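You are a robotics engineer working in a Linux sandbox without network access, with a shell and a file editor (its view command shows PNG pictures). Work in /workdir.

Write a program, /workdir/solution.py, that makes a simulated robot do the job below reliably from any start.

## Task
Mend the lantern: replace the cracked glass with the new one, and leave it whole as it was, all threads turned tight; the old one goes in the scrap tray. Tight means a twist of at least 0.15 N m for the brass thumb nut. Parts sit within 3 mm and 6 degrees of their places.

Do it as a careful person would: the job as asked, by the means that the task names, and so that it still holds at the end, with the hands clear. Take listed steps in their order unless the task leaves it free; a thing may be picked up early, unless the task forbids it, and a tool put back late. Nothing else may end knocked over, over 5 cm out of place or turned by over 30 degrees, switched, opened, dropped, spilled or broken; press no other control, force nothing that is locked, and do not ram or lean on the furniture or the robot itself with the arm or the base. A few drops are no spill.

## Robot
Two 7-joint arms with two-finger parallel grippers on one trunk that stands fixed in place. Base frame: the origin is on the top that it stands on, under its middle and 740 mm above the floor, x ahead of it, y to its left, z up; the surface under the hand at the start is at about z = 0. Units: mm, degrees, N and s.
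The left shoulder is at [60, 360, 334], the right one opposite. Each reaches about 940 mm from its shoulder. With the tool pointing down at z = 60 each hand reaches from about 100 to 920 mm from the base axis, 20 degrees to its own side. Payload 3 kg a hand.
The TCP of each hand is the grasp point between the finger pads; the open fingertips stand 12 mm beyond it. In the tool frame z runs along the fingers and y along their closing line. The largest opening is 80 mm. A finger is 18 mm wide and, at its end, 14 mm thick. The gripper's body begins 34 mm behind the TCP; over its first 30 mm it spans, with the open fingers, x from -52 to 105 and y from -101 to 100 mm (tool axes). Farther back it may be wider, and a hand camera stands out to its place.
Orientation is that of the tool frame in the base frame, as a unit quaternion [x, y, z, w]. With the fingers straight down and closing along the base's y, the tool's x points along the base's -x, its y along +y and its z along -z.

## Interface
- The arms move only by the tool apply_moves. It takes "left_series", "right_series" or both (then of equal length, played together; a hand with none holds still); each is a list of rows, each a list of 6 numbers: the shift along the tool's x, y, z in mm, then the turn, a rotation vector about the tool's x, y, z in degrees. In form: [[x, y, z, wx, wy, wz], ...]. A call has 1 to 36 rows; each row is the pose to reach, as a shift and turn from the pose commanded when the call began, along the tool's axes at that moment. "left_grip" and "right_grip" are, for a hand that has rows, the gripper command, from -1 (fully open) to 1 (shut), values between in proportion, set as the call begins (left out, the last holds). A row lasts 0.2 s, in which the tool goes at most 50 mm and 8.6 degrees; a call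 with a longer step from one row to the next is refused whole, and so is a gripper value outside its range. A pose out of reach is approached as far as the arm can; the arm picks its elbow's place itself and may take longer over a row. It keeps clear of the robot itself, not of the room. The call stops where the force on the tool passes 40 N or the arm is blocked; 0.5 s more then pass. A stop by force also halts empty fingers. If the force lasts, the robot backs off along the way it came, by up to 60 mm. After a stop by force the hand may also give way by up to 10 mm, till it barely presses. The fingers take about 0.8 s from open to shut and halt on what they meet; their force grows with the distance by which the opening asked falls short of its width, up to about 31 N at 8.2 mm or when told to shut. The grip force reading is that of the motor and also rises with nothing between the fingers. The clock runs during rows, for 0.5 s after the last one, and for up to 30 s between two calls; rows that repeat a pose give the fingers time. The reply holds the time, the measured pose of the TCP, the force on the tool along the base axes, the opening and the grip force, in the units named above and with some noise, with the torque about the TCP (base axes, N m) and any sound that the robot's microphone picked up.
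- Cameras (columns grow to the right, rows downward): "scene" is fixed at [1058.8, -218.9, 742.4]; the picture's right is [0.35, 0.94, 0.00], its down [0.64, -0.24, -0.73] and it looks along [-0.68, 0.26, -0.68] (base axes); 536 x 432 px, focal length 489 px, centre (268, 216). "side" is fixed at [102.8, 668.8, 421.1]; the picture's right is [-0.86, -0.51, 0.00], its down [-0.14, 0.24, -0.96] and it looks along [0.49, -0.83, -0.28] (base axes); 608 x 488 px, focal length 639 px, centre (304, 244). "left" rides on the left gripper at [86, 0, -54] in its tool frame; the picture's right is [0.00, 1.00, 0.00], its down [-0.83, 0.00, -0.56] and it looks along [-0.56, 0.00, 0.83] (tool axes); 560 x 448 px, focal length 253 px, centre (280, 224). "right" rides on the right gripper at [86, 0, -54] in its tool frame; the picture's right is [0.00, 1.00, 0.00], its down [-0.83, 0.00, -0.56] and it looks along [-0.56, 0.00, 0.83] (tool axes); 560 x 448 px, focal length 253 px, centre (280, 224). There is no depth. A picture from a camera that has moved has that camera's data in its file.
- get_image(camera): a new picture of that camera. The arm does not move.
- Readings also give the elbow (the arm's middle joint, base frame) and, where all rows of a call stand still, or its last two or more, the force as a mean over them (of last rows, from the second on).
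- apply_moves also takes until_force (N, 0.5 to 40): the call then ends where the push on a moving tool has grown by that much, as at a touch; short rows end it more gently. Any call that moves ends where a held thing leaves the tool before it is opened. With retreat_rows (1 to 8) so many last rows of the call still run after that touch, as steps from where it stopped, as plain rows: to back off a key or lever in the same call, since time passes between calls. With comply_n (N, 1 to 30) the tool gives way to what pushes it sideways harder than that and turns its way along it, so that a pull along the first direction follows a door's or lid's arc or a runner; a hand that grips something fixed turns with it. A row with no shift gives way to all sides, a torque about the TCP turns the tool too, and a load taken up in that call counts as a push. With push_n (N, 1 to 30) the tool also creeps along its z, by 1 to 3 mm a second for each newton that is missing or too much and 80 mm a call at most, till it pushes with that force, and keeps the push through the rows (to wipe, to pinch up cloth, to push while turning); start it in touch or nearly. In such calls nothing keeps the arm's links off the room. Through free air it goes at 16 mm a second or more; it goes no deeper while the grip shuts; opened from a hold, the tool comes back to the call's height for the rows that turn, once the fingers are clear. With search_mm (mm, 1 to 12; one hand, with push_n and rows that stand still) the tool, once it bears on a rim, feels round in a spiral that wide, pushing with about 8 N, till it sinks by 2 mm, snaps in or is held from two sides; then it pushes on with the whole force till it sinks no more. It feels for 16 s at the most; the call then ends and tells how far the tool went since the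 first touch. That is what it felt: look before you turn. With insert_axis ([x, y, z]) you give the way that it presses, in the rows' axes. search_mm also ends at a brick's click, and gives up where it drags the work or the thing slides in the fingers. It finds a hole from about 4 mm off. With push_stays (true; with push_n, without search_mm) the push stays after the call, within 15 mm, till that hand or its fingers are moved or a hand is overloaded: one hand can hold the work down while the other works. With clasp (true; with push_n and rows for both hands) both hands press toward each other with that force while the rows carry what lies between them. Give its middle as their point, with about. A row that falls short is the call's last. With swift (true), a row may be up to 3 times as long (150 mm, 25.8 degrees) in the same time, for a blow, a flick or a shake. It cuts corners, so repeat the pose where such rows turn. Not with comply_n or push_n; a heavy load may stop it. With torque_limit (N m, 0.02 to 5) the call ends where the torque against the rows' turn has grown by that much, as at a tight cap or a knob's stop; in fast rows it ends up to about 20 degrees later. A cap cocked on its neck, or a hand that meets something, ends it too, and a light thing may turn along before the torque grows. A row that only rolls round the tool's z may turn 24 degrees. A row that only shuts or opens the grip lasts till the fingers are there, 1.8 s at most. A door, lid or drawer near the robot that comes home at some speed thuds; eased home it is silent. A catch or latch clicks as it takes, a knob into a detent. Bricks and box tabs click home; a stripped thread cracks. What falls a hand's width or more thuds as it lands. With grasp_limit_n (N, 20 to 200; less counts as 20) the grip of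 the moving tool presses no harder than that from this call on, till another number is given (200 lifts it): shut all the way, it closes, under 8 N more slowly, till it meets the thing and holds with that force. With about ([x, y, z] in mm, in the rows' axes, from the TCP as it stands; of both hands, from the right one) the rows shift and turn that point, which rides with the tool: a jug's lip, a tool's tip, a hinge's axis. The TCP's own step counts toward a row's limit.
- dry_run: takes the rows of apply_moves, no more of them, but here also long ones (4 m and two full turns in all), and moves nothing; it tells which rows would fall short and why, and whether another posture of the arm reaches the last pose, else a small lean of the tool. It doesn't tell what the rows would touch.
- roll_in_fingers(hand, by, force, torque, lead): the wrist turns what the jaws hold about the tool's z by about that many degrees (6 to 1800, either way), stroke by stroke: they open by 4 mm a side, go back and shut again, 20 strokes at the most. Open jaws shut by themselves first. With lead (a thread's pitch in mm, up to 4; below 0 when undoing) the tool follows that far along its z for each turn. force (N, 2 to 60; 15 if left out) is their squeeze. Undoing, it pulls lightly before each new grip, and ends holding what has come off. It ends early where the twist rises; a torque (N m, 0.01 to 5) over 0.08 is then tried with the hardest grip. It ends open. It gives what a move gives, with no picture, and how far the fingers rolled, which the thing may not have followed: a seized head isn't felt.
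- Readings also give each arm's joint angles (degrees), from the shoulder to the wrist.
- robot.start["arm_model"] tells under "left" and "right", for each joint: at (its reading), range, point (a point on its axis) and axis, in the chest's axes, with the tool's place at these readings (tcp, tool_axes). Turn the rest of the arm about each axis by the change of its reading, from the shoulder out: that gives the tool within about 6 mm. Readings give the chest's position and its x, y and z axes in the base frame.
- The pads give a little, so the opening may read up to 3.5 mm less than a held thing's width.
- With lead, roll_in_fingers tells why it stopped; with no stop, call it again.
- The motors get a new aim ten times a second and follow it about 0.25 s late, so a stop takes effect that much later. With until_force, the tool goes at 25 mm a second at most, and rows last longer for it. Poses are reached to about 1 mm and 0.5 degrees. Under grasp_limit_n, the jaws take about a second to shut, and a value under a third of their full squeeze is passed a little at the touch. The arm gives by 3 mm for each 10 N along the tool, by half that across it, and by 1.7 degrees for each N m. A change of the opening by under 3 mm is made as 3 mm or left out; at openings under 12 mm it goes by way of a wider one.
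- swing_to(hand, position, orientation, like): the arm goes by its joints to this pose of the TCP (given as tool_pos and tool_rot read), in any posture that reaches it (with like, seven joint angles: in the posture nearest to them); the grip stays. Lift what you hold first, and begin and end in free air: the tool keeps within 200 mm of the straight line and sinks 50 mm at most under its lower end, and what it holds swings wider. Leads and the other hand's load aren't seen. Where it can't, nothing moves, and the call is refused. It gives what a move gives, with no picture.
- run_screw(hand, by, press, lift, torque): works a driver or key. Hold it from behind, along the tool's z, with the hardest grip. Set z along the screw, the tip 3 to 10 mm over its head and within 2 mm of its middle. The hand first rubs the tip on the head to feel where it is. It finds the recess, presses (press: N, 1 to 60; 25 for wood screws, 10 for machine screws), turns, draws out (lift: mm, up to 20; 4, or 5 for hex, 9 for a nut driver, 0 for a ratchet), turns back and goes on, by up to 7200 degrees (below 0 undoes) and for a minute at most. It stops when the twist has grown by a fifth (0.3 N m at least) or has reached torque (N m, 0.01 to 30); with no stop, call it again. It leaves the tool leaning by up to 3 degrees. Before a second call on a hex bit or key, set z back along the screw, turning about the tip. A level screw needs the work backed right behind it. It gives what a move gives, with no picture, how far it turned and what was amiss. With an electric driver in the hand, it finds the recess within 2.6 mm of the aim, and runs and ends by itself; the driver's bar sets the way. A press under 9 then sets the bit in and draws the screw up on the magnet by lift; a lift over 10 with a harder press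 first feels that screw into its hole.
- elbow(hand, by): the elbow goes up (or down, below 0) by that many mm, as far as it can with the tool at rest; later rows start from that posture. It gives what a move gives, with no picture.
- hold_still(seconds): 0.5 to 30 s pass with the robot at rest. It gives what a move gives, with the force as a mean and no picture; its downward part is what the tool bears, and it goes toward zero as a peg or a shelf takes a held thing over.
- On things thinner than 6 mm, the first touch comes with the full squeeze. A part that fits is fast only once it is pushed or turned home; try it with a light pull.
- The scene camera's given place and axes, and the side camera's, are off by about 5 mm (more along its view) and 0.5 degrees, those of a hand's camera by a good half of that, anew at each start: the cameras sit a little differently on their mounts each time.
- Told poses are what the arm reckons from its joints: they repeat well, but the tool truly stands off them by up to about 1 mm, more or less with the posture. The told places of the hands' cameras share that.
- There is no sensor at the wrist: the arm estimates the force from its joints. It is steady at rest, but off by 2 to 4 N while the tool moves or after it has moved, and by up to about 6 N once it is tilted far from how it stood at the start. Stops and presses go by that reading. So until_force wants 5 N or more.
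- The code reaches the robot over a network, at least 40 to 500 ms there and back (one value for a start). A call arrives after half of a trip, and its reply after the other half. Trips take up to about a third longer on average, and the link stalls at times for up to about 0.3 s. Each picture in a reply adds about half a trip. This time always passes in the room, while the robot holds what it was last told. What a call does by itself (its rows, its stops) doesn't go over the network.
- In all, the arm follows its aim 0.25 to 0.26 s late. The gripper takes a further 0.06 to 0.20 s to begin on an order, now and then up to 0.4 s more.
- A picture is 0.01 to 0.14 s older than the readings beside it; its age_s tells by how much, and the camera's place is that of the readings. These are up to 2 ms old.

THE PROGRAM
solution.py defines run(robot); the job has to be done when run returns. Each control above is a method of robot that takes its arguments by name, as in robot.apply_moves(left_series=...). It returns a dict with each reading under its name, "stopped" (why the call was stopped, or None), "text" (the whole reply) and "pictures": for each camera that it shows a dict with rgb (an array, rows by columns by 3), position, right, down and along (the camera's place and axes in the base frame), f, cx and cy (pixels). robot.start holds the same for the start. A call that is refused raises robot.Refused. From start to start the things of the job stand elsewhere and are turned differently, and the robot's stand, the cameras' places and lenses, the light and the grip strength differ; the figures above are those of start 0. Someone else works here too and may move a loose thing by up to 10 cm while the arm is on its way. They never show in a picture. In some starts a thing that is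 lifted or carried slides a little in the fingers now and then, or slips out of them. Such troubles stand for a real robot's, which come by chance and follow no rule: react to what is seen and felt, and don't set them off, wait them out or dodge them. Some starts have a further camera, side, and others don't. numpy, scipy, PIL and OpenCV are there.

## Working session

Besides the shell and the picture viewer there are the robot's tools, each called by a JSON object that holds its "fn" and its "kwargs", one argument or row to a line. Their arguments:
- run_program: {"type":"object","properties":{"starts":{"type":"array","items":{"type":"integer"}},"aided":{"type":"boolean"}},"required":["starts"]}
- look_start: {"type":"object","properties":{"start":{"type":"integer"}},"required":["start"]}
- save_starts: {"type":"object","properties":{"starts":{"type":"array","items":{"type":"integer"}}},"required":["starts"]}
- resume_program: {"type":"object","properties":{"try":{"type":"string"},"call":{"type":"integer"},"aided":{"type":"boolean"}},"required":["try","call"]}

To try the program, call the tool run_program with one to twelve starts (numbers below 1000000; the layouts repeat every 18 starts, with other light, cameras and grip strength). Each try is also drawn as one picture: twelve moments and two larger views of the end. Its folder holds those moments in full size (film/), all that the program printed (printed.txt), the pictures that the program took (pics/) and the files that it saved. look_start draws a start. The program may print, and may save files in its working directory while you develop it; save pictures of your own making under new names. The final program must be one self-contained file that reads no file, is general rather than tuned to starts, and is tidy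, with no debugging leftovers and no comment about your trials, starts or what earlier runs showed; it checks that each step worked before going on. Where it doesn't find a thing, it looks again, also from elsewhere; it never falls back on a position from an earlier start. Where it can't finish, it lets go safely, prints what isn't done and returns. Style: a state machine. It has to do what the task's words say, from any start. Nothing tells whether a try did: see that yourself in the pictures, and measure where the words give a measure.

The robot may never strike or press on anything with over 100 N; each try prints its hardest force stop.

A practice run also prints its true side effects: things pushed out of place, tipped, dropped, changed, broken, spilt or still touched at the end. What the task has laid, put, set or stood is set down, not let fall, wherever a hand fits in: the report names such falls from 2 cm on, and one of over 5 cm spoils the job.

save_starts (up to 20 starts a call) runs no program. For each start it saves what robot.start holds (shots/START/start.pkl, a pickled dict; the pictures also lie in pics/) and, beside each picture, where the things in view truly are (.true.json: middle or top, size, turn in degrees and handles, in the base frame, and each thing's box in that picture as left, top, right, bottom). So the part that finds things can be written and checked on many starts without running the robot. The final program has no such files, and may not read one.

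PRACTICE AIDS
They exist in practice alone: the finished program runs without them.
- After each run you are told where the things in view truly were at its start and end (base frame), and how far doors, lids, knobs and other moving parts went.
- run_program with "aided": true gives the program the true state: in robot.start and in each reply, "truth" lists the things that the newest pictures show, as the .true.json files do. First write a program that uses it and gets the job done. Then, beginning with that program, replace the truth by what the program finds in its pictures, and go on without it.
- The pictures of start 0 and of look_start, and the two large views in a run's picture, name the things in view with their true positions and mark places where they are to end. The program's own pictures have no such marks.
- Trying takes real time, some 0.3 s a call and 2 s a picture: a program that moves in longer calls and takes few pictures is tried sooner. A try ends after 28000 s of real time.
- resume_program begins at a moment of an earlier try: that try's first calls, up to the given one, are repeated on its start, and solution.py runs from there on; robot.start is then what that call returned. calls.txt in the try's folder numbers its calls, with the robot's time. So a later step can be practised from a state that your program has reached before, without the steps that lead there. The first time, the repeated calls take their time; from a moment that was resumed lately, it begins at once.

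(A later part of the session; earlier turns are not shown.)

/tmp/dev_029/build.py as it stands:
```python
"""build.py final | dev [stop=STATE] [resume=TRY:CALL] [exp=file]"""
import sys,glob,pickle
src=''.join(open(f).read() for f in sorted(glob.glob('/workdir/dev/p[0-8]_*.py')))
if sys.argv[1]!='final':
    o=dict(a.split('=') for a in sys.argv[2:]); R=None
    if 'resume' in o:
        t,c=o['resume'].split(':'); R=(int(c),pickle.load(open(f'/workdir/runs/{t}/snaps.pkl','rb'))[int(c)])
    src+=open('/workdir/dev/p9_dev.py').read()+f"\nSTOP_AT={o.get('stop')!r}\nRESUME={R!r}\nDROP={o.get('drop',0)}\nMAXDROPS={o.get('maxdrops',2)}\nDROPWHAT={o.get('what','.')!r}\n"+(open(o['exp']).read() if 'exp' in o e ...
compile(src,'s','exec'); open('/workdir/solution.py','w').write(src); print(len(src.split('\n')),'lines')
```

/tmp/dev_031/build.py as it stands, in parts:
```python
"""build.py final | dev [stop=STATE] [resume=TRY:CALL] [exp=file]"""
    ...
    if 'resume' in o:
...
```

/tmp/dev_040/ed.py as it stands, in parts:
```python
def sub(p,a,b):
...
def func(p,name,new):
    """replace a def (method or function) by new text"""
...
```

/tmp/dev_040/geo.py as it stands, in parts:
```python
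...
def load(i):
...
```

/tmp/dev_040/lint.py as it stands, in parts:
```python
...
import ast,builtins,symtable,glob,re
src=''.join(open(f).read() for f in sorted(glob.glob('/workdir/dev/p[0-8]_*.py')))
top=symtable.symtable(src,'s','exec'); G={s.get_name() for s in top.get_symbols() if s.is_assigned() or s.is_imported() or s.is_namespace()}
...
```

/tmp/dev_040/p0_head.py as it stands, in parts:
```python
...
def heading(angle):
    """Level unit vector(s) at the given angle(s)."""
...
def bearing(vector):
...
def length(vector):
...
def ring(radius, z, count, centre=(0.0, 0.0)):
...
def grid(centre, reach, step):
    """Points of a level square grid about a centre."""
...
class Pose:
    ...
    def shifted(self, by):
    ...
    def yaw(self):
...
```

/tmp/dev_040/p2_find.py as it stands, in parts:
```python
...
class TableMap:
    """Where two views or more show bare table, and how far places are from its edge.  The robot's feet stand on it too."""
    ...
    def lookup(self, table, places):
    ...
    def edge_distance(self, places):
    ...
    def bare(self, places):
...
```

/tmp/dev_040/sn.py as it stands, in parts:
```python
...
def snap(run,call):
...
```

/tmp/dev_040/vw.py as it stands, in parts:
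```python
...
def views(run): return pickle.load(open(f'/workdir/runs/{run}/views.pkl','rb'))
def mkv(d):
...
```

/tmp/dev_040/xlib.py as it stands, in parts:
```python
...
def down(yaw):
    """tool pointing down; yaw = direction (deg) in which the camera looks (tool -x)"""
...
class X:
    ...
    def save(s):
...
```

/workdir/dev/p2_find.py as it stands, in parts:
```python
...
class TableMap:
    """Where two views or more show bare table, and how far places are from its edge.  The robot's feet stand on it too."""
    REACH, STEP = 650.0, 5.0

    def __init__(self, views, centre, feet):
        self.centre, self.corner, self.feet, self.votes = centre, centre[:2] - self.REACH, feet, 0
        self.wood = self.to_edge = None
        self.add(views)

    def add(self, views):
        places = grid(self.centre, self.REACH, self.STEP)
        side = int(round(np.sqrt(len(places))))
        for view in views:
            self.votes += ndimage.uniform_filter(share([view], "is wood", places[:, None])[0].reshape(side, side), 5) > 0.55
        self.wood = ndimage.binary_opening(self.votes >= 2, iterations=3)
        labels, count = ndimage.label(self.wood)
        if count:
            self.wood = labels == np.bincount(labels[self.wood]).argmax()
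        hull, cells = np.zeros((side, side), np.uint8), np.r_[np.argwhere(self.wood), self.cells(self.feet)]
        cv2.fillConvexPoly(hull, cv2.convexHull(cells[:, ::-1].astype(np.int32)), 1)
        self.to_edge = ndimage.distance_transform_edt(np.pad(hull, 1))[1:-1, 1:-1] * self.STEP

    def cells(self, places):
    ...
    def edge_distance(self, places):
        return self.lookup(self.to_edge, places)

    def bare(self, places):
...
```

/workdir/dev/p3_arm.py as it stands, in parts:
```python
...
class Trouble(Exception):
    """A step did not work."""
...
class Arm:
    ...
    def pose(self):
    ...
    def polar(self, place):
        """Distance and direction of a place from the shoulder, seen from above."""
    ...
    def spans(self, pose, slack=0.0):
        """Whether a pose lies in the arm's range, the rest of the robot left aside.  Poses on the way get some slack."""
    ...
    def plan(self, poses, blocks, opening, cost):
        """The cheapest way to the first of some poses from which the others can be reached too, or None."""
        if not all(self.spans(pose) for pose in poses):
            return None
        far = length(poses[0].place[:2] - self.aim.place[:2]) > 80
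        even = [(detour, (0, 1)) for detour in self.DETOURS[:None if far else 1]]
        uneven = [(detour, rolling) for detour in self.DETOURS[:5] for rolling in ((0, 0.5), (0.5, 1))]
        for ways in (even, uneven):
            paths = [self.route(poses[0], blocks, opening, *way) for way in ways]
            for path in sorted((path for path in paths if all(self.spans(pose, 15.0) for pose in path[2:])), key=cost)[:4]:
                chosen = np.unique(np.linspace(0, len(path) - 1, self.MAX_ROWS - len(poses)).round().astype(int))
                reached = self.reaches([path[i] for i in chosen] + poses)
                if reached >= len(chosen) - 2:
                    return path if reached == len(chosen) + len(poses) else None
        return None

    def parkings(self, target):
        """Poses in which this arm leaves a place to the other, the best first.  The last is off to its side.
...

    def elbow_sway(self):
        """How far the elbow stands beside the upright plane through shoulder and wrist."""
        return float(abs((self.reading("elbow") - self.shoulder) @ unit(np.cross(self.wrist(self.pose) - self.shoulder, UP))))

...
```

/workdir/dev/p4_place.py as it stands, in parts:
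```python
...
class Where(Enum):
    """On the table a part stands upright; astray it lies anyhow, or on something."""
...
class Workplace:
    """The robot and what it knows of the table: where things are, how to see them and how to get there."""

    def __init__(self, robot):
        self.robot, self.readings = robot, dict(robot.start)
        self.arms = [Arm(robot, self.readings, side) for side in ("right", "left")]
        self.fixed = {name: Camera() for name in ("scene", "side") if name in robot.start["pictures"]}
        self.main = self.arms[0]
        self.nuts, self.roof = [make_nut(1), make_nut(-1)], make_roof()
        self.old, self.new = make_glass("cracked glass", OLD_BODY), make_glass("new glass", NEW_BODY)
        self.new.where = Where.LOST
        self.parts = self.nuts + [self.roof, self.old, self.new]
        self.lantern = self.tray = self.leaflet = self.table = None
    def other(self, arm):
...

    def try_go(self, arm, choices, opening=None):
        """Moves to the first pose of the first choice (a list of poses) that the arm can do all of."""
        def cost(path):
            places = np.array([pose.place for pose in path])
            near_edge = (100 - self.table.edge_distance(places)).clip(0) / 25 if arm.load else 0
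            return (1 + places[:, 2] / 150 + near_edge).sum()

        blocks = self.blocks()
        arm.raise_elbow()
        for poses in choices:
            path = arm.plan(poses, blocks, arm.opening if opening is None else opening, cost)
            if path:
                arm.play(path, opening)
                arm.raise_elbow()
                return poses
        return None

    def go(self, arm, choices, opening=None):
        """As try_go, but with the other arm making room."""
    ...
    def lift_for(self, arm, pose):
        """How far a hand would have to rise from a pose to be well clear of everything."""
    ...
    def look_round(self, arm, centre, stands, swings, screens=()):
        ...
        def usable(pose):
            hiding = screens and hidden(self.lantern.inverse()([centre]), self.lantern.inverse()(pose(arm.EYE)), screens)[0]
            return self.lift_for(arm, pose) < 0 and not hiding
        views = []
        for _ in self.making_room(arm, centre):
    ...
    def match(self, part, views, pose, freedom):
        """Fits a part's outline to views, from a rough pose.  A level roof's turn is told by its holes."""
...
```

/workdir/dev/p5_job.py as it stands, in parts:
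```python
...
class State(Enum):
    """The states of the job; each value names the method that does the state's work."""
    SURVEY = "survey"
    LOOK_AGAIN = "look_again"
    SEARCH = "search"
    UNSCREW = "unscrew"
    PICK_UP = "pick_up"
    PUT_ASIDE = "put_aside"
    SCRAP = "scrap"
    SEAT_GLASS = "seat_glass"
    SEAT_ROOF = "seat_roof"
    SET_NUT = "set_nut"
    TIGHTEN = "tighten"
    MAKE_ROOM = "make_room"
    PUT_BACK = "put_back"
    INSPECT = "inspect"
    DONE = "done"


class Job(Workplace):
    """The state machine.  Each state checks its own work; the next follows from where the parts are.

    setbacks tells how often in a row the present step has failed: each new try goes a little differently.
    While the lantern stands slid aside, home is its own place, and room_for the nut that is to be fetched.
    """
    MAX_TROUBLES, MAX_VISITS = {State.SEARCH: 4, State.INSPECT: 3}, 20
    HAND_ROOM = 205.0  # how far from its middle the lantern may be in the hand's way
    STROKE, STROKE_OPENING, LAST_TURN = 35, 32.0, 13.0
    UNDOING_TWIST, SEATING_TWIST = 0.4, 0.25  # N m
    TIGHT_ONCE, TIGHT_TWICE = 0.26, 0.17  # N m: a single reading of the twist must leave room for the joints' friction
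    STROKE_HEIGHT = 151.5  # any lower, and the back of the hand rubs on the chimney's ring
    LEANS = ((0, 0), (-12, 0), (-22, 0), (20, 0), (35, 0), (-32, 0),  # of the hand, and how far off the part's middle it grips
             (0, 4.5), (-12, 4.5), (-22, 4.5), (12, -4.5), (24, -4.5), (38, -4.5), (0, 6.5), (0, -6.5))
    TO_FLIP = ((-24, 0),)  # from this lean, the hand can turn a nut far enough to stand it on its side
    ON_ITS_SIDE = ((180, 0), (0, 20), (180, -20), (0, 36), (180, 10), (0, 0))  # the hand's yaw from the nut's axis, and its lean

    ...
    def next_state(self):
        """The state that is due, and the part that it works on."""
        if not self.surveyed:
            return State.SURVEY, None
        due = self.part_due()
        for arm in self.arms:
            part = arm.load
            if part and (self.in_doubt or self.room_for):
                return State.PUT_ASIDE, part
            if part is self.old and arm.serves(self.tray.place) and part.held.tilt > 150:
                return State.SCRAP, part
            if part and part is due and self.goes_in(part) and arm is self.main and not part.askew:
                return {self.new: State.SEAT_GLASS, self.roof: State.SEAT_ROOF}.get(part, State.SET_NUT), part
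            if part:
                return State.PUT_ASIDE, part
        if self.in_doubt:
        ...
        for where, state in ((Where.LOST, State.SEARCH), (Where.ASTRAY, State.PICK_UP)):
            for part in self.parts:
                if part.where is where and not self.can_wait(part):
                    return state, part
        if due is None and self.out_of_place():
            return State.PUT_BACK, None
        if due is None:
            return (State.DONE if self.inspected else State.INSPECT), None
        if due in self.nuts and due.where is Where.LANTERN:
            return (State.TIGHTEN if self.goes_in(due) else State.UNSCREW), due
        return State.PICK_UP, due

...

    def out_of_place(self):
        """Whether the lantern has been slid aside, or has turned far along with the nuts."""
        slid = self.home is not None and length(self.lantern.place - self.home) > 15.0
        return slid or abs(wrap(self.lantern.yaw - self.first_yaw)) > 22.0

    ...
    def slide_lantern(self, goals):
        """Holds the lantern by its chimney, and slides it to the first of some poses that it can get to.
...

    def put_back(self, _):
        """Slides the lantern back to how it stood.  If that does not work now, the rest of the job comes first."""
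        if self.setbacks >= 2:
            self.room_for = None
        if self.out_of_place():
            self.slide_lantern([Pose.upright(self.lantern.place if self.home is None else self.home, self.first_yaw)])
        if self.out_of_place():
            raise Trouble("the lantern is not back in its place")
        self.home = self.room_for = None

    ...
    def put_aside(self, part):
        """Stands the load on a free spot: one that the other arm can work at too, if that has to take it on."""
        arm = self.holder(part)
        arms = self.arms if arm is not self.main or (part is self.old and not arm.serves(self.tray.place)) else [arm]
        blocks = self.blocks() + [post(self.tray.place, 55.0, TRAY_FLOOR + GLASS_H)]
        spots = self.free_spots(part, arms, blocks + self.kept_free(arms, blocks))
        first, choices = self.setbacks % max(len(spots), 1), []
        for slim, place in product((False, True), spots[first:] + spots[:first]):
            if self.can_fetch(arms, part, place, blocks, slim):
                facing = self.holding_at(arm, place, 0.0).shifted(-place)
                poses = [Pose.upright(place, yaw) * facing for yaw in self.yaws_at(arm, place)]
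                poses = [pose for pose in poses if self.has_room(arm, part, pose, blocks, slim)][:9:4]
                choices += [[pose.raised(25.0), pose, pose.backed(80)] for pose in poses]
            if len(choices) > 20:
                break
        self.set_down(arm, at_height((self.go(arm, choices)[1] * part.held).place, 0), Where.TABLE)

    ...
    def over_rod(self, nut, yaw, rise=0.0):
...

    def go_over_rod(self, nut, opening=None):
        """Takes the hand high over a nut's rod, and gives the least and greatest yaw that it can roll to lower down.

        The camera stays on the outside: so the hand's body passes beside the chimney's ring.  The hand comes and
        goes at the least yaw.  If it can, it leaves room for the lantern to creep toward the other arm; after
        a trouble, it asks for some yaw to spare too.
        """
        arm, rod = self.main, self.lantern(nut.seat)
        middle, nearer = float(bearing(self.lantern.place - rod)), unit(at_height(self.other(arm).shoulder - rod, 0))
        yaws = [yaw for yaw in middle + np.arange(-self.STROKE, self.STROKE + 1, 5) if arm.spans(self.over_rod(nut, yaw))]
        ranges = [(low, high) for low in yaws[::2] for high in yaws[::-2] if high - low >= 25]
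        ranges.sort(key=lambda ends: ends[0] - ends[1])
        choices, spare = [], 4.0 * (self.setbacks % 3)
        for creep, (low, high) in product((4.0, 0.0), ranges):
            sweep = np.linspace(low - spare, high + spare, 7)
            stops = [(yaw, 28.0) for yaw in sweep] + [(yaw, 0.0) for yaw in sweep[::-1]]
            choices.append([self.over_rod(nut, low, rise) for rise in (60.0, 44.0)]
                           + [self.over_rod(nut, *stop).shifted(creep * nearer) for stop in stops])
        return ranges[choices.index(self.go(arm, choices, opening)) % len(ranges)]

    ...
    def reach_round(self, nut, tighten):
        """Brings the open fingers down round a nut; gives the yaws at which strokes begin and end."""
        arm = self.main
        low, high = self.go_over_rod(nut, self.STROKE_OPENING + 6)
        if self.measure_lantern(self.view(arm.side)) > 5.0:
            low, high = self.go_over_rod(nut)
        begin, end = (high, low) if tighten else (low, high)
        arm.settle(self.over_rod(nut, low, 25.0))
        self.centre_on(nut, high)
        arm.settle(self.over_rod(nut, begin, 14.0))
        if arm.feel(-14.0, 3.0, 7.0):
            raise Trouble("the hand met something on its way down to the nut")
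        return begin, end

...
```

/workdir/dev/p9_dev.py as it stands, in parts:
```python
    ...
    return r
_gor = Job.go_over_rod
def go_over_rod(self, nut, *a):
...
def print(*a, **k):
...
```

```bash
cd /workdir; rm -rf /tmp/dev_042; cp -r dev /tmp/dev_042; cat > /tmp/e1.py <<'EOF'
import sys; sys.path.insert(0,'/workdir/dev')
from ed import *
# A: keep over the table
sub('2','''    """Where two views or more show bare table, and how far places are from its edge.  The robot's feet stand on it too."""
    REACH, STEP = 650.0, 5.0''','''    """Where two views or more show bare table, and how far inside its edge places are.  The robot's feet stand on it too."""
    REACH, STEP = 650.0, 5.0''')
sub('2','''        self.to_edge = ndimage.distance_transform_edt(np.pad(hull, 1))[1:-1, 1:-1] * self.STEP
''','''        inside, outside = ndimage.distance_transform_edt(np.pad(hull, 1))[1:-1, 1:-1], ndimage.distance_transform_edt(hull == 0)
        self.to_edge = (inside - outside) * self.STEP
''')
sub('3','''        """The cheapest way to the first of some poses from which the others can be reached too, or None."""''',
'''        """The cheapest way of finite cost to the first of some poses from which the others can be reached too, or None."""''')
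sub('3','''            for path in sorted((path for path in paths if all(self.spans(pose, 15.0) for pose in path[2:])), key=cost)[:4]:
''','''            paths = [path for path in paths if cost(path) < np.inf and all(self.spans(pose, 15.0) for pose in path[2:])]
            for path in sorted(paths, key=cost)[:4]:
''')
sub('4','''    """The robot and what it knows of the table: where things are, how to see them and how to get there."""

''','''    """The robot and what it knows of the table: where things are, how to see them and how to get there."""
    OVERHANG = 60.0  # how far a hand may needlessly stray beyond the table: nothing is known of the room there

''')
sub('4','''    def try_go(self, arm, choices, opening=None):''','''    def overhang(self, places):
        """How far places are beyond the edge of the table, once that is known."""
        return -self.table.edge_distance(places) if self.table else np.zeros(np.shape(places)[:-1])

    def try_go(self, arm, choices, opening=None):''')
sub('4','''            near_edge = (100 - self.table.edge_distance(places)).clip(0) / 25 if arm.load else 0
            return (1 + places[:, 2] / 150 + near_edge).sum()
''','''            beyond = self.overhang(places)
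            if beyond.max() > max(self.OVERHANG, beyond[0], beyond[-1]) + 10:
                return np.inf
            return (1 + places[:, 2] / 150 + bool(arm.load) * (beyond + 100).clip(0) / 25).sum()
''')
sub('4','''            return self.lift_for(arm, pose) < 0 and not hiding
''','''            return self.lift_for(arm, pose) < 0 and self.overhang(pose.place) < self.OVERHANG and not hiding
''')
# B: relay spots
sub('5','''        first, choices = self.setbacks % max(len(spots), 1), []
        for slim, place in product((False, True), spots[first:] + spots[:first]):
''','''        first, choices = self.setbacks % max(len(spots), 1), []
        tries = product((False, True), spots[first:] + spots[:first])
        for slim, place in sorted(tries, key=lambda way: len(arms) > 1 and arm.parks_over(way[1])):
''')
sub('3','''    def elbow_sway(self):''','''    def parks_over(self, place):
        """Whether this arm is still in the other's way at a place when it is parked."""
        return length((self.parkings(place)[-1].place - place)[:2]) < 280

    def elbow_sway(self):''')
# C: cramped rod
func('5','go_over_rod','''
    def go_over_rod(self, nut, opening=None):
        """Takes the hand high over a nut's rod, and gives the least and greatest yaw that it can roll to lower down.

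        The camera stays on the outside: so the hand's body passes beside the chimney's ring.  The hand comes and
        goes at the least yaw.  After a trouble, it asks for some yaw to spare.
        """
        arm, middle = self.main, float(bearing(self.lantern.place - self.lantern(nut.seat)))
        yaws = [yaw for yaw in middle + np.arange(-self.STROKE, self.STROKE + 1, 5) if arm.spans(self.over_rod(nut, yaw))]
        ranges = [(low, high) for low in yaws[::2] for high in yaws[::-2] if high - low >= 25]
        ranges.sort(key=lambda ends: ends[0] - ends[1])
        choices, spare = [], 4.0 * (self.setbacks % 3)
        for low, high in ranges:
            sweep = np.linspace(low - spare, high + spare, 7)
            stops = [(low, 60.0), (low, 44.0)] + [(yaw, 28.0) for yaw in sweep] + [(yaw, 0.0) for yaw in sweep[::-1]]
            choices.append([self.over_rod(nut, *stop) for stop in stops])
        return ranges[choices.index(self.go(arm, choices, opening))]
''')
sub('5','''    PUT_BACK = "put_back"
''','''    PUT_BACK = "put_back"
    STEP_AWAY = "step_away"
''')
sub('5','''    STROKE, STROKE_OPENING, LAST_TURN = 35''','''    ROD_ROOM = 186.0  # how far from the other arm's shoulder a rod must be for the hand to roll freely over it
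    STROKE, STROKE_OPENING, LAST_TURN = 35''')
sub('5','''            if part and (self.in_doubt or self.room_for):''','''            if part and (self.in_doubt or self.room_for or self.cramped(part)):''')
sub('5','''        if due in self.nuts and due.where is Where.LANTERN:
''','''        if self.cramped(due):
            return State.STEP_AWAY, due
        if due in self.nuts and due.where is Where.LANTERN:
''')
sub('5','''    def out_of_place(self):''','''    def may_step_away(self, nut):
        """Whether a nut's rod stands too near the other arm, and the lantern may yet be slid away from that."""
        return (self.other(self.main).polar(self.lantern(nut.seat))[0] < self.ROD_ROOM - 8
                and self.roof.where is Where.LANTERN and self.visits[State.STEP_AWAY, nut] < 3)

    def cramped(self, part):
        """Whether the work on a nut has failed, perhaps because the other arm leaves the hand too little room."""
        failures = self.troubles[State.UNSCREW, part] + self.troubles[State.SET_NUT, part]
        return (failures > 1 or self.troubles[State.TIGHTEN, part]) and self.may_step_away(part)

    def out_of_place(self):''')
sub('5','''    def put_back(self, _):''','''    def step_away(self, nut):
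        """Slides the lantern just so far from the other arm that the hand can roll freely over a nut's rod."""
        distance, direction = self.other(self.main).polar(self.lantern(nut.seat))
        shifts = [(self.ROD_ROOM - distance) * heading(direction + swing) for swing in (0, -25, 25)]
        self.slide_lantern([self.lantern.shifted(shift) for shift in shifts])

    def put_back(self, _):''')
sub('5','''        begin, end = (high, low) if tighten else (low, high)
''','''        if tighten and high - low < 50 and self.may_step_away(nut):
            raise Trouble("the hand has too little room to turn the nut")
        begin, end = (high, low) if tighten else (low, high)
''')
EOF
python3 /tmp/e1.py; python3 dev/lint.py; grep -n "edge_distance" dev/p[0-8]*.py | cut -c1-170; cat dev/vw.py | head -20
```

```text
unknown attrs ['support']
unused attrs []
long lines []
dev/p2_find.py:258:    def edge_distance(self, places):
dev/p4_place.py:115:        discs, to_edge = level_discs(places, part.radius), self.table.edge_distance(places) - part.radius
dev/p4_place.py:137:        return -self.table.edge_distance(places) if self.table else np.zeros(np.shape(places)[:-1])
dev/p4_place.py:327:            return (self.table.edge_distance(places) > 0) & (lift_needed(level_discs(places, 55.0), blocks, 0.0) < 0)
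dev/p4_place.py:348:        places = places[self.table.edge_distance(places) > 0]
dev/p5_job.py:200:                unseen = [np.sum((self.table.edge_distance(patch) > 0) & ~self.table.bare(patch)
dev/p5_job.py:225:        for place in [last] + list(round_about[self.table.edge_distance(round_about) > 0]):
dev/p5_job.py:367:        return (self.table.edge_distance(places)[-1] > FOOT_R + 15
import sys,pickle,glob; sys.path.insert(0,'/workdir/dev')
from mont import *
exec(''.join(open(f).read() for f in sorted(glob.glob('/workdir/dev/p[0-8]_*.py'))))
np.set_printoptions(precision=1,suppress=True,linewidth=200)
def views(run): return pickle.load(open(f'/workdir/runs/{run}/views.pkl','rb'))
def mkv(d):
    cam=Camera(); cam.mount=d['mount']; cam.wood=d['wood']; cam.calibrated=bool(np.any(d['mount']))
    a=d['told'][1]; pic=dict(rgb=cv2.imdecode(d['jpg'],1),right=a[:,0],down=a[:,1],along=a[:,2],position=d['told'][0],f=d['f'],cx=d['c'][0]+.5,cy=d['c'][1]+.5)
    v=View(pic,cam,d['limbs'],d['tool'] and Pose(*d['tool']),d['opening'],d.get('load',())); v.d=d; return v
def tr(d,name): return [x for x in d['truth'] or [] if x['name']==name]
def draw(v,shape=None,pose=None,k=2,reach=2.0,box=None):
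    im=cv2.resize((v.rgb*(0.6+0.4*v.map('open')[...,None])).astype('u1'),None,fx=k,fy=k,interpolation=cv2.INTER_CUBIC)
    if shape:
        e=find_edges(v,shape,pose,None,reach)
        if e:
            P=v.project(pose(e[0])); ok=e[3]&(abs(((P-e[1])*e[2]).sum(-1))<e[4])
            for p,q,o,f in zip(P,e[1],ok,e[3]):
                cv2.circle(im,tuple(((p+.5)*k).astype(int)),1,(0,255,0) if o else (255,0,0) if f else (0,0,255),-1)
    return im if box is None else im[box[1]*k:box[3]*k,box[0]*k:box[2]*k]
```

```bash
cd /workdir; cat > /tmp/e2.py <<'EOF'
import sys; sys.path.insert(0,'/workdir/dev')
from ed import *
sub('2','REACH, STEP = 650.0, 5.0','REACH, STEP = 750.0, 5.0')
sub('2','''        return self.lookup(self.to_edge, places)
''','''        off_the_map = (abs(np.asarray(places) - self.centre)[..., :2] - self.REACH).clip(0)
        return self.lookup(self.to_edge, places) - length(off_the_map)
''')
EOF
python3 /tmp/e2.py; python3 dev/lint.py
cat > /tmp/t3.py <<'EOF'
import sys; sys.path.insert(0,"/workdir/dev")
from sn import *
import os,re
seen={}
for d in sorted(os.listdir('/workdir/runs'),reverse=True):
    m=re.match(r'(\d+)_start(\d+)',d)
    if m and os.path.exists(f'/workdir/runs/{d}/views.pkl') and os.path.exists(f'/workdir/runs/{d}/snaps.pkl') and int(m[1])>=30: 
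        V=views(d)
        if V and V[0]['state'] and V[0]['state'][0]=='SURVEY': seen.setdefault(int(m[2])%18,(d,V))
ims=[]
for k in sorted(seen):
    d,V=seen[k]; S=pickle.load(open(f'/workdir/runs/{d}/snaps.pkl','rb')); calls=sorted(S)
    try: j=snap(d,calls[1])
    except Exception as e: print(d,e); continue
    if not j.lantern: continue
    vs=[mkv(v) for v in V if v['state'][0]=='SURVEY']
    wood={v.d['cam']:v.d['wood'] for v in vs if v.d['wood'] is not None}
    for v in vs:
        v.camera.wood=j.fixed[v.d['cam']].wood if v.d['cam'] in j.fixed else j.main.camera.wood
    use=[v for v in vs if v.d['cam'] in j.fixed]+[v for v in vs if v.d['cam']==j.main.side][1:4]
    T=TableMap(use,j.lantern.place,[a.shoulder for a in j.arms])
    P=grid(np.array([350,0,0.]),900,6); n=int(round(len(P)**.5)); E=T.edge_distance(P).reshape(n,n); W=(T.bare(P).reshape(n,n))&(E>0)
    im=np.zeros((n,n,3),'u1'); im[E>-60]=(60,60,140); im[E>0]=(120,120,120); im[W]=(200,170,110)
    px=lambda p:(int((p[1]+900)/6),int((p[0]-350+900)/6))
    for l in open(f'/workdir/runs/{d}/dev.txt'):
        m=re.match(r'\[\d+ t[\d.]+\]\s+([rl]) \d+ (?:\{.*?\})? ?\[\s*([-\d.]+)\s+([-\d.]+)\s+([-\d.]+)\s*\]',l)
        if m: cv2.circle(im,px((float(m[2]),float(m[3]))),1,(255,0,0) if m[1]=='r' else (0,255,0),-1)
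    for a in j.arms: cv2.circle(im,px(a.shoulder),8,(255,255,255),1)
    cv2.circle(im,px(j.lantern.place),12,(0,0,0),1); im=im[::-1,::-1].copy(); cv2.putText(im,f'{k} {d}',(2,12),0,.4,(255,255,255)); ims.append(im)
while len(ims)%6: ims.append(ims[0]*0)
from PIL import Image
Image.fromarray(np.vstack([np.hstack(ims[i:i+6]) for i in range(0,len(ims),6)])).save('/workdir/v/hulls.png')
EOF
python3 /tmp/t3.py
```

```text
unknown attrs ['support']
unused attrs []
long lines []
```

View /workdir/v/hulls.png

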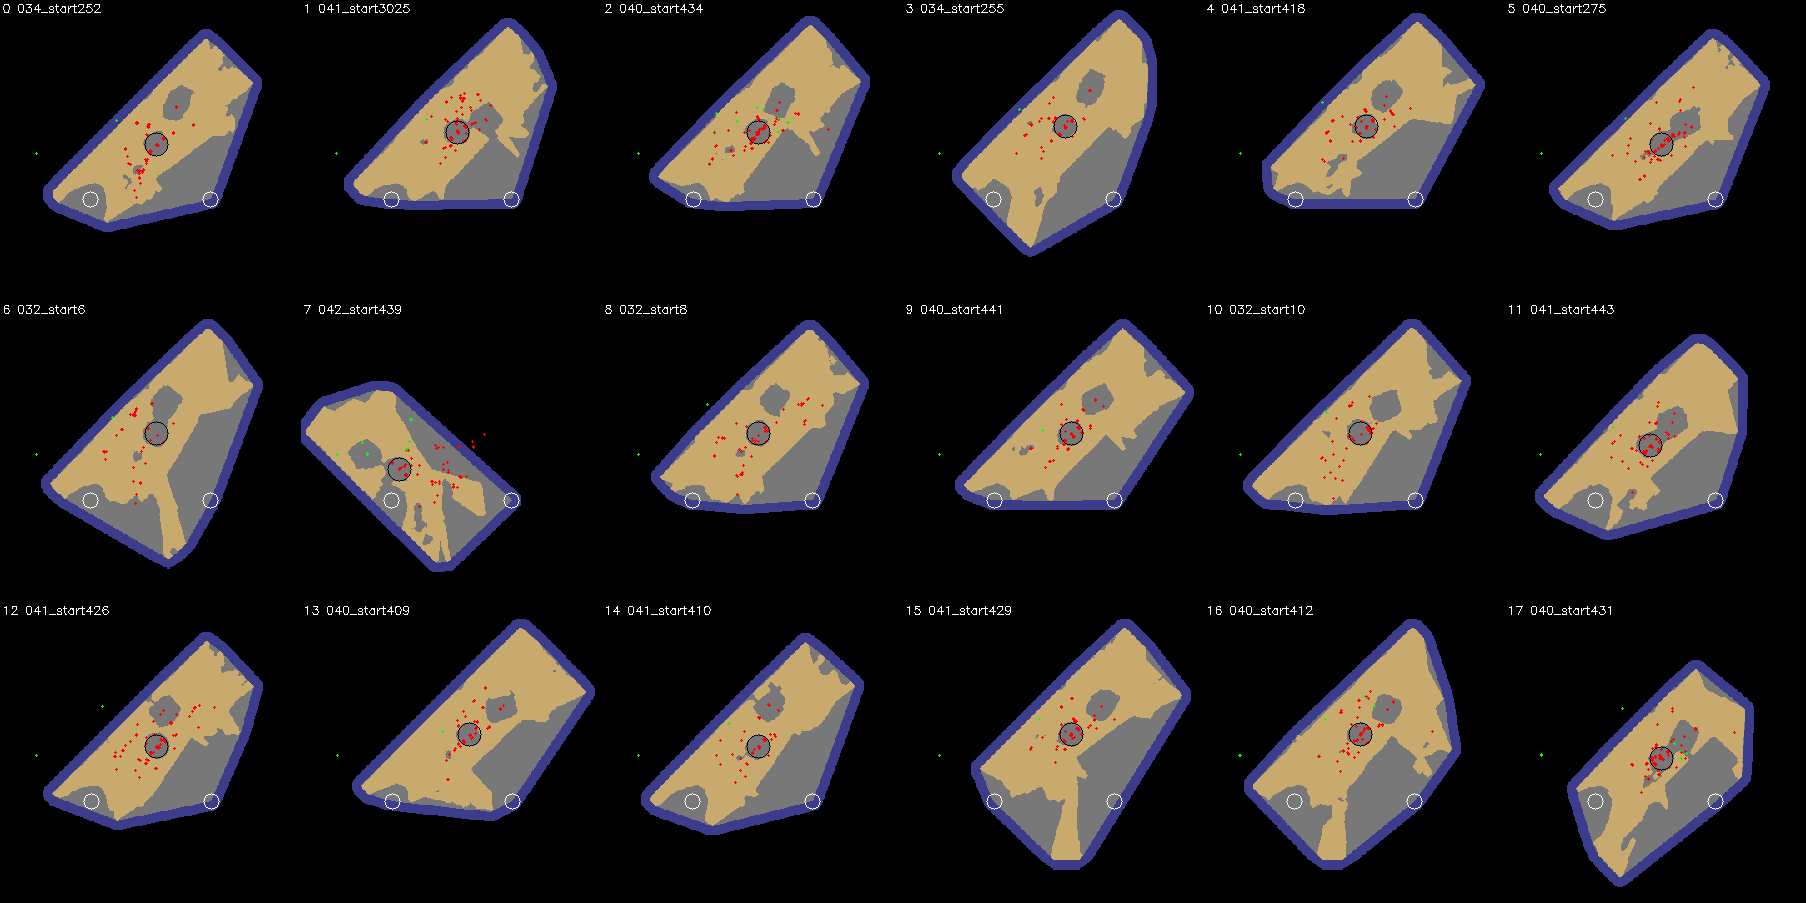

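```bash
cd /workdir; python3 dev/build.py dev
```

```text
2457 lines
```

{"fn": "run_program", "kwargs": {
  "starts": [421,223,151,259,187,205,277,133,115,97],
  "aided": true
}}

```text
start 421: the program ran to its end; ended at 1706 s after 1360 calls; force stops 0; side effects: none; picture: runs/043_start421/film.png
truly, at the start (base frame, mm): glass middle [23.0, 198.0, 55.0], turned -44.0 degrees; lantern roof middle [247.0, 318.0, 161.0], turned -135.0 degrees; brass thumb nut middle [286.0, 357.0, 137.0], turned -135.0 degrees; brass thumb nut middle [209.0, 279.0, 137.0], turned -135.0 degrees; cracked glass middle [247.0, 318.0, 73.0], turned -135.0 degrees; lantern scrap top [337.0, 510.0, 4.0], turned -150.0 degrees; leaflet middle [470.0, 137.0, 133.0], turned -149.0 degrees; scrap tray middle [337.0, 510.0, 18.0], turned -150.0 degrees; lantern foot middle [247.0, 318.0, 71.0], turned -135.0 degrees
truly, at the end (base frame, mm): glass middle [254.0, 306.0, 73.0], turned 124.0 degrees; lantern roof middle [257.0, 305.0, 161.0], turned -137.0 degrees; brass thumb nut middle [295.0, 343.0, 137.0], turned -139.0 degrees; brass thumb nut middle [214.0, 268.0, 137.0], turned 180.0 degrees; cracked glass middle [339.0, 507.0, 59.0], turned 178.0 degrees; lantern scrap top [337.0, 510.0, 4.0], turned -150.0 degrees; leaflet middle [470.0, 137.0, 133.0], turned -149.0 degrees; lantern foot middle [255.0, 305.0, 71.0], turned -137.0 degrees
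TIGHTEN: the nut does not get tight
STEP_AWAY: the right arm finds no way
A nut is tight: it bore 0.29 N m.
A nut is tight: it bore 0.50 N m.
The lantern is mended, and the cracked glass is in the tray.

start 223: the program ran to its end; ended at 1701 s after 1211 calls; force stops 0; side effects: none; picture: runs/043_start223/film.png
truly, at the start (base frame, mm): glass middle [23.0, 198.0, 55.0], turned -44.0 degrees; lantern roof middle [247.0, 318.0, 161.0], turned -135.0 degrees; brass thumb nut middle [286.0, 357.0, 137.0], turned -135.0 degrees; brass thumb nut middle [209.0, 279.0, 137.0], turned -135.0 degrees; cracked glass middle [247.0, 318.0, 73.0], turned -135.0 degrees; lantern scrap top [337.0, 510.0, 4.0], turned -150.0 degrees; leaflet middle [470.0, 137.0, 133.0], turned -149.0 degrees; scrap tray middle [337.0, 510.0, 18.0], turned -150.0 degrees; lantern foot middle [247.0, 318.0, 71.0], turned -135.0 degrees
truly, at the end (base frame, mm): glass middle [252.0, 311.0, 73.0], turned 123.0 degrees; lantern roof middle [252.0, 312.0, 161.0], turned -137.0 degrees; brass thumb nut middle [293.0, 349.0, 137.0], turned -165.0 degrees; brass thumb nut middle [212.0, 274.0, 137.0], turned -164.0 degrees; cracked glass middle [338.0, 508.0, 59.0], turned -70.0 degrees; lantern scrap top [337.0, 510.0, 4.0], turned -150.0 degrees; leaflet middle [470.0, 137.0, 133.0], turned -149.0 degrees; lantern foot middle [253.0, 312.0, 71.0], turned -137.0 degrees
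PICK_UP: the cracked glass left the fingers
A nut is tight: it bore 0.39 N m.
A nut is tight: it bore 0.52 N m.
The lantern is mended, and the cracked glass is in the tray.

start 151: the program ran to its end; ended at 1981 s after 1302 calls; force stops 0; side effects: none; picture: runs/043_start151/film.png
truly, at the start (base frame, mm): glass middle [23.0, 198.0, 55.0], turned -44.0 degrees; lantern roof middle [247.0, 318.0, 161.0], turned -135.0 degrees; brass thumb nut middle [286.0, 357.0, 137.0], turned -135.0 degrees; brass thumb nut middle [209.0, 279.0, 137.0], turned -135.0 degrees; cracked glass middle [247.0, 318.0, 73.0], turned -135.0 degrees; lantern scrap top [337.0, 510.0, 4.0], turned -150.0 degrees; leaflet middle [470.0, 137.0, 133.0], turned -149.0 degrees; scrap tray middle [337.0, 510.0, 18.0], turned -150.0 degrees; lantern foot middle [247.0, 318.0, 71.0], turned -135.0 degrees
truly, at the end (base frame, mm): glass middle [246.0, 318.0, 73.0], turned 128.0 degrees; lantern roof middle [246.0, 317.0, 161.0], turned -133.0 degrees; brass thumb nut middle [284.0, 357.0, 137.0], turned -173.0 degrees; brass thumb nut middle [208.0, 277.0, 137.0], turned -160.0 degrees; cracked glass middle [337.0, 507.0, 59.0], turned 118.0 degrees; lantern scrap top [337.0, 510.0, 4.0], turned -150.0 degrees; leaflet middle [470.0, 137.0, 133.0], turned -149.0 degrees; lantern foot middle [246.0, 317.0, 71.0], turned -134.0 degrees
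SEAT_ROOF: the roof has slid in the fingers
A nut is tight: it bore 0.37 N m.
SET_NUT: the nut left the fingers
SET_NUT: the nut left the fingers
A nut is tight: it bore 0.31 N m.
The lantern is mended, and the cracked glass is in the tray.

start 259: the program ran to its end; ended at 1481 s after 1273 calls; force stops 0; side effects: none; picture: runs/043_start259/film.png
truly, at the start (base frame, mm): glass middle [23.0, 198.0, 55.0], turned -44.0 degrees; lantern roof middle [247.0, 318.0, 161.0], turned -135.0 degrees; brass thumb nut middle [286.0, 357.0, 137.0], turned -135.0 degrees; brass thumb nut middle [209.0, 279.0, 137.0], turned -135.0 degrees; cracked glass middle [247.0, 318.0, 73.0], turned -135.0 degrees; lantern scrap top [337.0, 510.0, 4.0], turned -150.0 degrees; scrap tray middle [337.0, 510.0, 18.0], turned -150.0 degrees; leaflet middle [470.0, 137.0, 133.0], turned -149.0 degrees; lantern foot middle [247.0, 318.0, 71.0], turned -135.0 degrees
truly, at the end (base frame, mm): glass middle [257.0, 309.0, 73.0], turned 56.0 degrees; lantern roof middle [256.0, 309.0, 161.0], turned -132.0 degrees; brass thumb nut middle [294.0, 349.0, 137.0], turned 44.0 degrees; brass thumb nut middle [219.0, 269.0, 137.0], turned 145.0 degrees; cracked glass middle [339.0, 507.0, 59.0], turned 74.0 degrees; lantern scrap top [337.0, 510.0, 4.0], turned -150.0 degrees; leaflet middle [470.0, 137.0, 133.0], turned -149.0 degrees
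PICK_UP: the nut has moved
A nut is tight: it bore 0.51 N m.
A nut is tight: it bore 0.27 N m.
The lantern is mended, and the cracked glass is in the tray.

start 187: the program ran to its end; ended at 1620 s after 1584 calls; force stops 0; side effects: none; picture: runs/043_start187/film.png
truly, at the start (base frame, mm): glass middle [23.0, 198.0, 55.0], turned -44.0 degrees; lantern roof middle [247.0, 318.0, 161.0], turned -135.0 degrees; brass thumb nut middle [286.0, 357.0, 137.0], turned -135.0 degrees; brass thumb nut middle [209.0, 279.0, 137.0], turned -135.0 degrees; cracked glass middle [247.0, 318.0, 73.0], turned -135.0 degrees; lantern scrap top [337.0, 510.0, 4.0], turned -150.0 degrees; leaflet middle [470.0, 137.0, 133.0], turned -149.0 degrees; scrap tray middle [337.0, 510.0, 18.0], turned -150.0 degrees; lantern foot middle [247.0, 318.0, 71.0], turned -135.0 degrees
truly, at the end (base frame, mm): glass middle [260.0, 316.0, 73.0], turned 152.0 degrees; lantern roof middle [261.0, 315.0, 161.0], turned -133.0 degrees; brass thumb nut middle [298.0, 355.0, 137.0], turned 65.0 degrees; brass thumb nut middle [223.0, 275.0, 137.0], turned -112.0 degrees; cracked glass middle [338.0, 507.0, 59.0], turned 117.0 degrees; lantern scrap top [337.0, 510.0, 4.0], turned -150.0 degrees; leaflet middle [470.0, 137.0, 133.0], turned -149.0 degrees; lantern foot middle [261.0, 315.0, 71.0], turned -133.0 degrees
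SEAT_GLASS: the new glass does not go into its place
TIGHTEN: the nut does not get tight
STEP_AWAY: the right arm finds no way
A nut is tight: it bore 0.21 N m.
A nut is tight: it bore 0.23 N m.
The lantern is mended, and the cracked glass is in the tray.

start 205: the program ran to its end; ended at 3969 s after 5580 calls; force stops 5, the hardest at 50 N; side effects: none; picture: runs/043_start205/film.png
truly, at the start (base frame, mm): glass middle [23.0, 198.0, 55.0], turned -44.0 degrees; lantern roof middle [247.0, 318.0, 161.0], turned -135.0 degrees; brass thumb nut middle [286.0, 357.0, 137.0], turned -135.0 degrees; brass thumb nut middle [209.0, 279.0, 137.0], turned -135.0 degrees; cracked glass middle [247.0, 318.0, 73.0], turned -135.0 degrees; lantern scrap top [337.0, 510.0, 4.0], turned -150.0 degrees; leaflet middle [470.0, 137.0, 133.0], turned -149.0 degrees; scrap tray middle [337.0, 510.0, 18.0], turned -150.0 degrees
truly, at the end (base frame, mm): glass middle [371.0, 131.0, 34.0], turned 29.0 degrees; lantern roof middle [433.0, -140.0, 33.0], turned 151.0 degrees; brass thumb nut middle [209.0, -43.0, 6.0], turned 68.0 degrees; brass thumb nut middle [316.0, -167.0, 6.0], turned -27.0 degrees; cracked glass middle [338.0, 511.0, 59.0], turned -168.0 degrees; lantern scrap top [337.0, 510.0, 4.0], turned -150.0 degrees; scrap tray middle [337.0, 510.0, 18.0], turned -150.0 degrees
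): the force on the tool passed its limit at 47 N (the readings are from after the stop); the commanded pose is now the measured one
SEAT_GLASS: the right arm did not get there: stopped in row 5 (right hand): the force on the tool passed its limit at 40 N (the readings are from after the stop); the commanded pose is now the measured one
SEAT_GLASS: the right arm did not get there: stopped in row 6 (right hand): the force on the tool passed its limit at 42 N (the readings are from after the stop); the commanded pose is now the measured one
SEAT_GLASS: the right arm did not get there: stopped in row 5 (right hand): the force on the tool passed its limit at 50 N (the readings are from after the stop); the commanded pose is now the measured one
SEAT_GLASS: the right arm did not get there: stopped in row 7 (right hand): the force on the tool passed its limit at 40 N (the readings are from after the stop); the commanded pose is now the measured one
SEAT_GLASS: the new glass has slid in the fingers
PUT_ASIDE: the new glass does not stand where it should
PARK: the left arm cannot rise
PARK: the left arm cannot rise
PARK: the left arm cannot rise
PARK: the left arm cannot rise
PARK: the left arm cannot rise
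PARK: the left arm cannot rise
PARK: the left arm cannot rise
PARK: the left arm cannot rise
PARK: the left arm cannot rise
PARK: the left arm cannot rise
PARK: the left arm cannot rise
PARK: the left arm cannot rise
PARK: the left arm cannot rise
PARK: the left arm cannot rise
SEARCH: the new glass is not in sight
PICK_UP: the right arm finds no way
PARK: the right arm cannot rise
PARK: the right arm cannot rise
PARK: the right arm cannot rise
PARK: the right arm cannot rise
PICK_UP: the right arm finds no way
PARK: the right arm cannot rise
PARK: the right arm cannot rise
PARK: the right arm cannot rise
PARK: the right arm cannot rise
PARK: the right arm cannot rise
PARK: the right arm cannot rise
PICK_UP: the right arm finds no way
PICK_UP: the right arm finds no way
PICK_UP: the right arm finds no way
SEARCH: the new glass is not in sight
SEARCH: the new glass is not in sight
PARK: swing_to was refused: it found no way there; nothing moved
PARK: swing_to was refused: it found no way there; nothing moved
SEARCH: the new glass is not in sight
PARK: the right arm cannot rise
PARK: the right arm cannot rise
SEARCH: the new glass is not in sight
Not done: the new glass is not in its place; the roof is not in its place; the nut is not tight; the nut is not tight.

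start 277: the program ran to its end; ended at 1542 s after 1340 calls; force stops 0; side effects: none; picture: runs/043_start277/film.png
truly, at the start (base frame, mm): glass middle [23.0, 198.0, 55.0], turned -44.0 degrees; lantern roof middle [247.0, 318.0, 161.0], turned -135.0 degrees; brass thumb nut middle [286.0, 357.0, 137.0], turned -135.0 degrees; brass thumb nut middle [209.0, 279.0, 137.0], turned -135.0 degrees; cracked glass middle [247.0, 318.0, 73.0], turned -135.0 degrees; lantern scrap top [337.0, 510.0, 4.0], turned -150.0 degrees; leaflet middle [470.0, 137.0, 133.0], turned -149.0 degrees; scrap tray middle [337.0, 510.0, 18.0], turned -150.0 degrees; lantern foot middle [247.0, 318.0, 71.0], turned -135.0 degrees
truly, at the end (base frame, mm): glass middle [283.0, 286.0, 73.0], turned 81.0 degrees; lantern roof middle [283.0, 286.0, 161.0], turned -145.0 degrees; brass thumb nut middle [328.0, 318.0, 137.0], turned 123.0 degrees; brass thumb nut middle [238.0, 253.0, 137.0], turned 177.0 degrees; cracked glass middle [339.0, 507.0, 59.0], turned 179.0 degrees; lantern scrap top [337.0, 510.0, 4.0], turned -150.0 degrees; leaflet middle [470.0, 137.0, 133.0], turned -149.0 degrees
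TIGHTEN: the lantern has turned
A nut is tight: it bore 0.36 N m.
SET_NUT: the nut does not go into its place
A nut is tight: it bore 0.25 N m.
The lantern is mended, and the cracked glass is in the tray.

start 133: the program ran to its end; ended at 1523 s after 1279 calls; force stops 0; side effects: none; picture: runs/043_start133/film.png
truly, at the start (base frame, mm): glass middle [23.0, 198.0, 55.0], turned -44.0 degrees; lantern roof middle [247.0, 318.0, 161.0], turned -135.0 degrees; brass thumb nut middle [286.0, 357.0, 137.0], turned -135.0 degrees; brass thumb nut middle [209.0, 279.0, 137.0], turned -135.0 degrees; cracked glass middle [247.0, 318.0, 73.0], turned -135.0 degrees; lantern scrap top [337.0, 510.0, 4.0], turned -150.0 degrees; leaflet middle [470.0, 137.0, 133.0], turned -149.0 degrees; scrap tray middle [337.0, 510.0, 18.0], turned -150.0 degrees; lantern foot middle [247.0, 318.0, 71.0], turned -135.0 degrees
truly, at the end (base frame, mm): glass middle [249.0, 315.0, 73.0], turned 111.0 degrees; lantern roof middle [248.0, 315.0, 161.0], turned -137.0 degrees; brass thumb nut middle [290.0, 352.0, 137.0], turned 64.0 degrees; brass thumb nut middle [209.0, 277.0, 137.0], turned -162.0 degrees; cracked glass middle [338.0, 507.0, 59.0], turned -109.0 degrees; lantern scrap top [337.0, 510.0, 4.0], turned -150.0 degrees; leaflet middle [470.0, 137.0, 133.0], turned -149.0 degrees
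SET_NUT: the right arm did not get there: out of reach
A nut is tight: it bore 0.27 N m.
A nut is tight: it bore 0.24 N m.
The lantern is mended, and the cracked glass is in the tray.

start 115: the program ran to its end; ended at 1349 s after 1238 calls; force stops 0; side effects: none; picture: runs/043_start115/film.png
truly, at the start (base frame, mm): glass middle [23.0, 198.0, 55.0], turned -44.0 degrees; lantern roof middle [247.0, 318.0, 161.0], turned -135.0 degrees; brass thumb nut middle [286.0, 357.0, 137.0], turned -135.0 degrees; brass thumb nut middle [209.0, 279.0, 137.0], turned -135.0 degrees; cracked glass middle [247.0, 318.0, 73.0], turned -135.0 degrees; lantern scrap top [337.0, 510.0, 4.0], turned -150.0 degrees; leaflet middle [470.0, 137.0, 133.0], turned -149.0 degrees; scrap tray middle [337.0, 510.0, 18.0], turned -150.0 degrees; lantern foot middle [247.0, 318.0, 71.0], turned -135.0 degrees
truly, at the end (base frame, mm): glass middle [250.0, 320.0, 73.0], turned 118.0 degrees; lantern roof middle [250.0, 320.0, 161.0], turned -143.0 degrees; brass thumb nut middle [294.0, 353.0, 137.0], turned 53.0 degrees; brass thumb nut middle [206.0, 286.0, 137.0], turned 157.0 degrees; cracked glass middle [338.0, 506.0, 59.0], turned 74.0 degrees; lantern scrap top [337.0, 510.0, 4.0], turned -150.0 degrees; leaflet middle [470.0, 137.0, 133.0], turned -149.0 degrees
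PICK_UP: the nut has moved
SET_NUT: the nut left the fingers
A nut is tight: it bore 0.46 N m.
A nut is tight: it bore 0.36 N m.
The lantern is mended, and the cracked glass is in the tray.

start 97: the program ran to its end; ended at 1790 s after 1520 calls; force stops 0; side effects: none; picture: runs/043_start97/film.png
truly, at the start (base frame, mm): glass middle [23.0, 198.0, 55.0], turned -44.0 degrees; lantern roof middle [247.0, 318.0, 161.0], turned -135.0 degrees; brass thumb nut middle [286.0, 357.0, 137.0], turned -135.0 degrees; brass thumb nut middle [209.0, 279.0, 137.0], turned -135.0 degrees; cracked glass middle [247.0, 318.0, 73.0], turned -135.0 degrees; lantern scrap top [337.0, 510.0, 4.0], turned -150.0 degrees; leaflet middle [470.0, 137.0, 133.0], turned -149.0 degrees; scrap tray middle [337.0, 510.0, 18.0], turned -150.0 degrees; lantern foot middle [247.0, 318.0, 71.0], turned -135.0 degrees
truly, at the end (base frame, mm): glass middle [256.0, 314.0, 73.0], turned 126.0 degrees; lantern roof middle [258.0, 314.0, 161.0], turned -136.0 degrees; brass thumb nut middle [296.0, 353.0, 137.0], turned -164.0 degrees; brass thumb nut middle [217.0, 276.0, 137.0], turned -165.0 degrees; cracked glass middle [338.0, 507.0, 59.0], turned -129.0 degrees; lantern scrap top [337.0, 510.0, 4.0], turned -150.0 degrees; leaflet middle [470.0, 137.0, 133.0], turned -149.0 degrees
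TIGHTEN: the nut does not get tight
STEP_AWAY: the right arm finds no way
A nut is tight: it bore 0.37 N m.
A nut is tight: it bore 0.40 N m.
The lantern is mended, and the cracked glass is in the tray.
```

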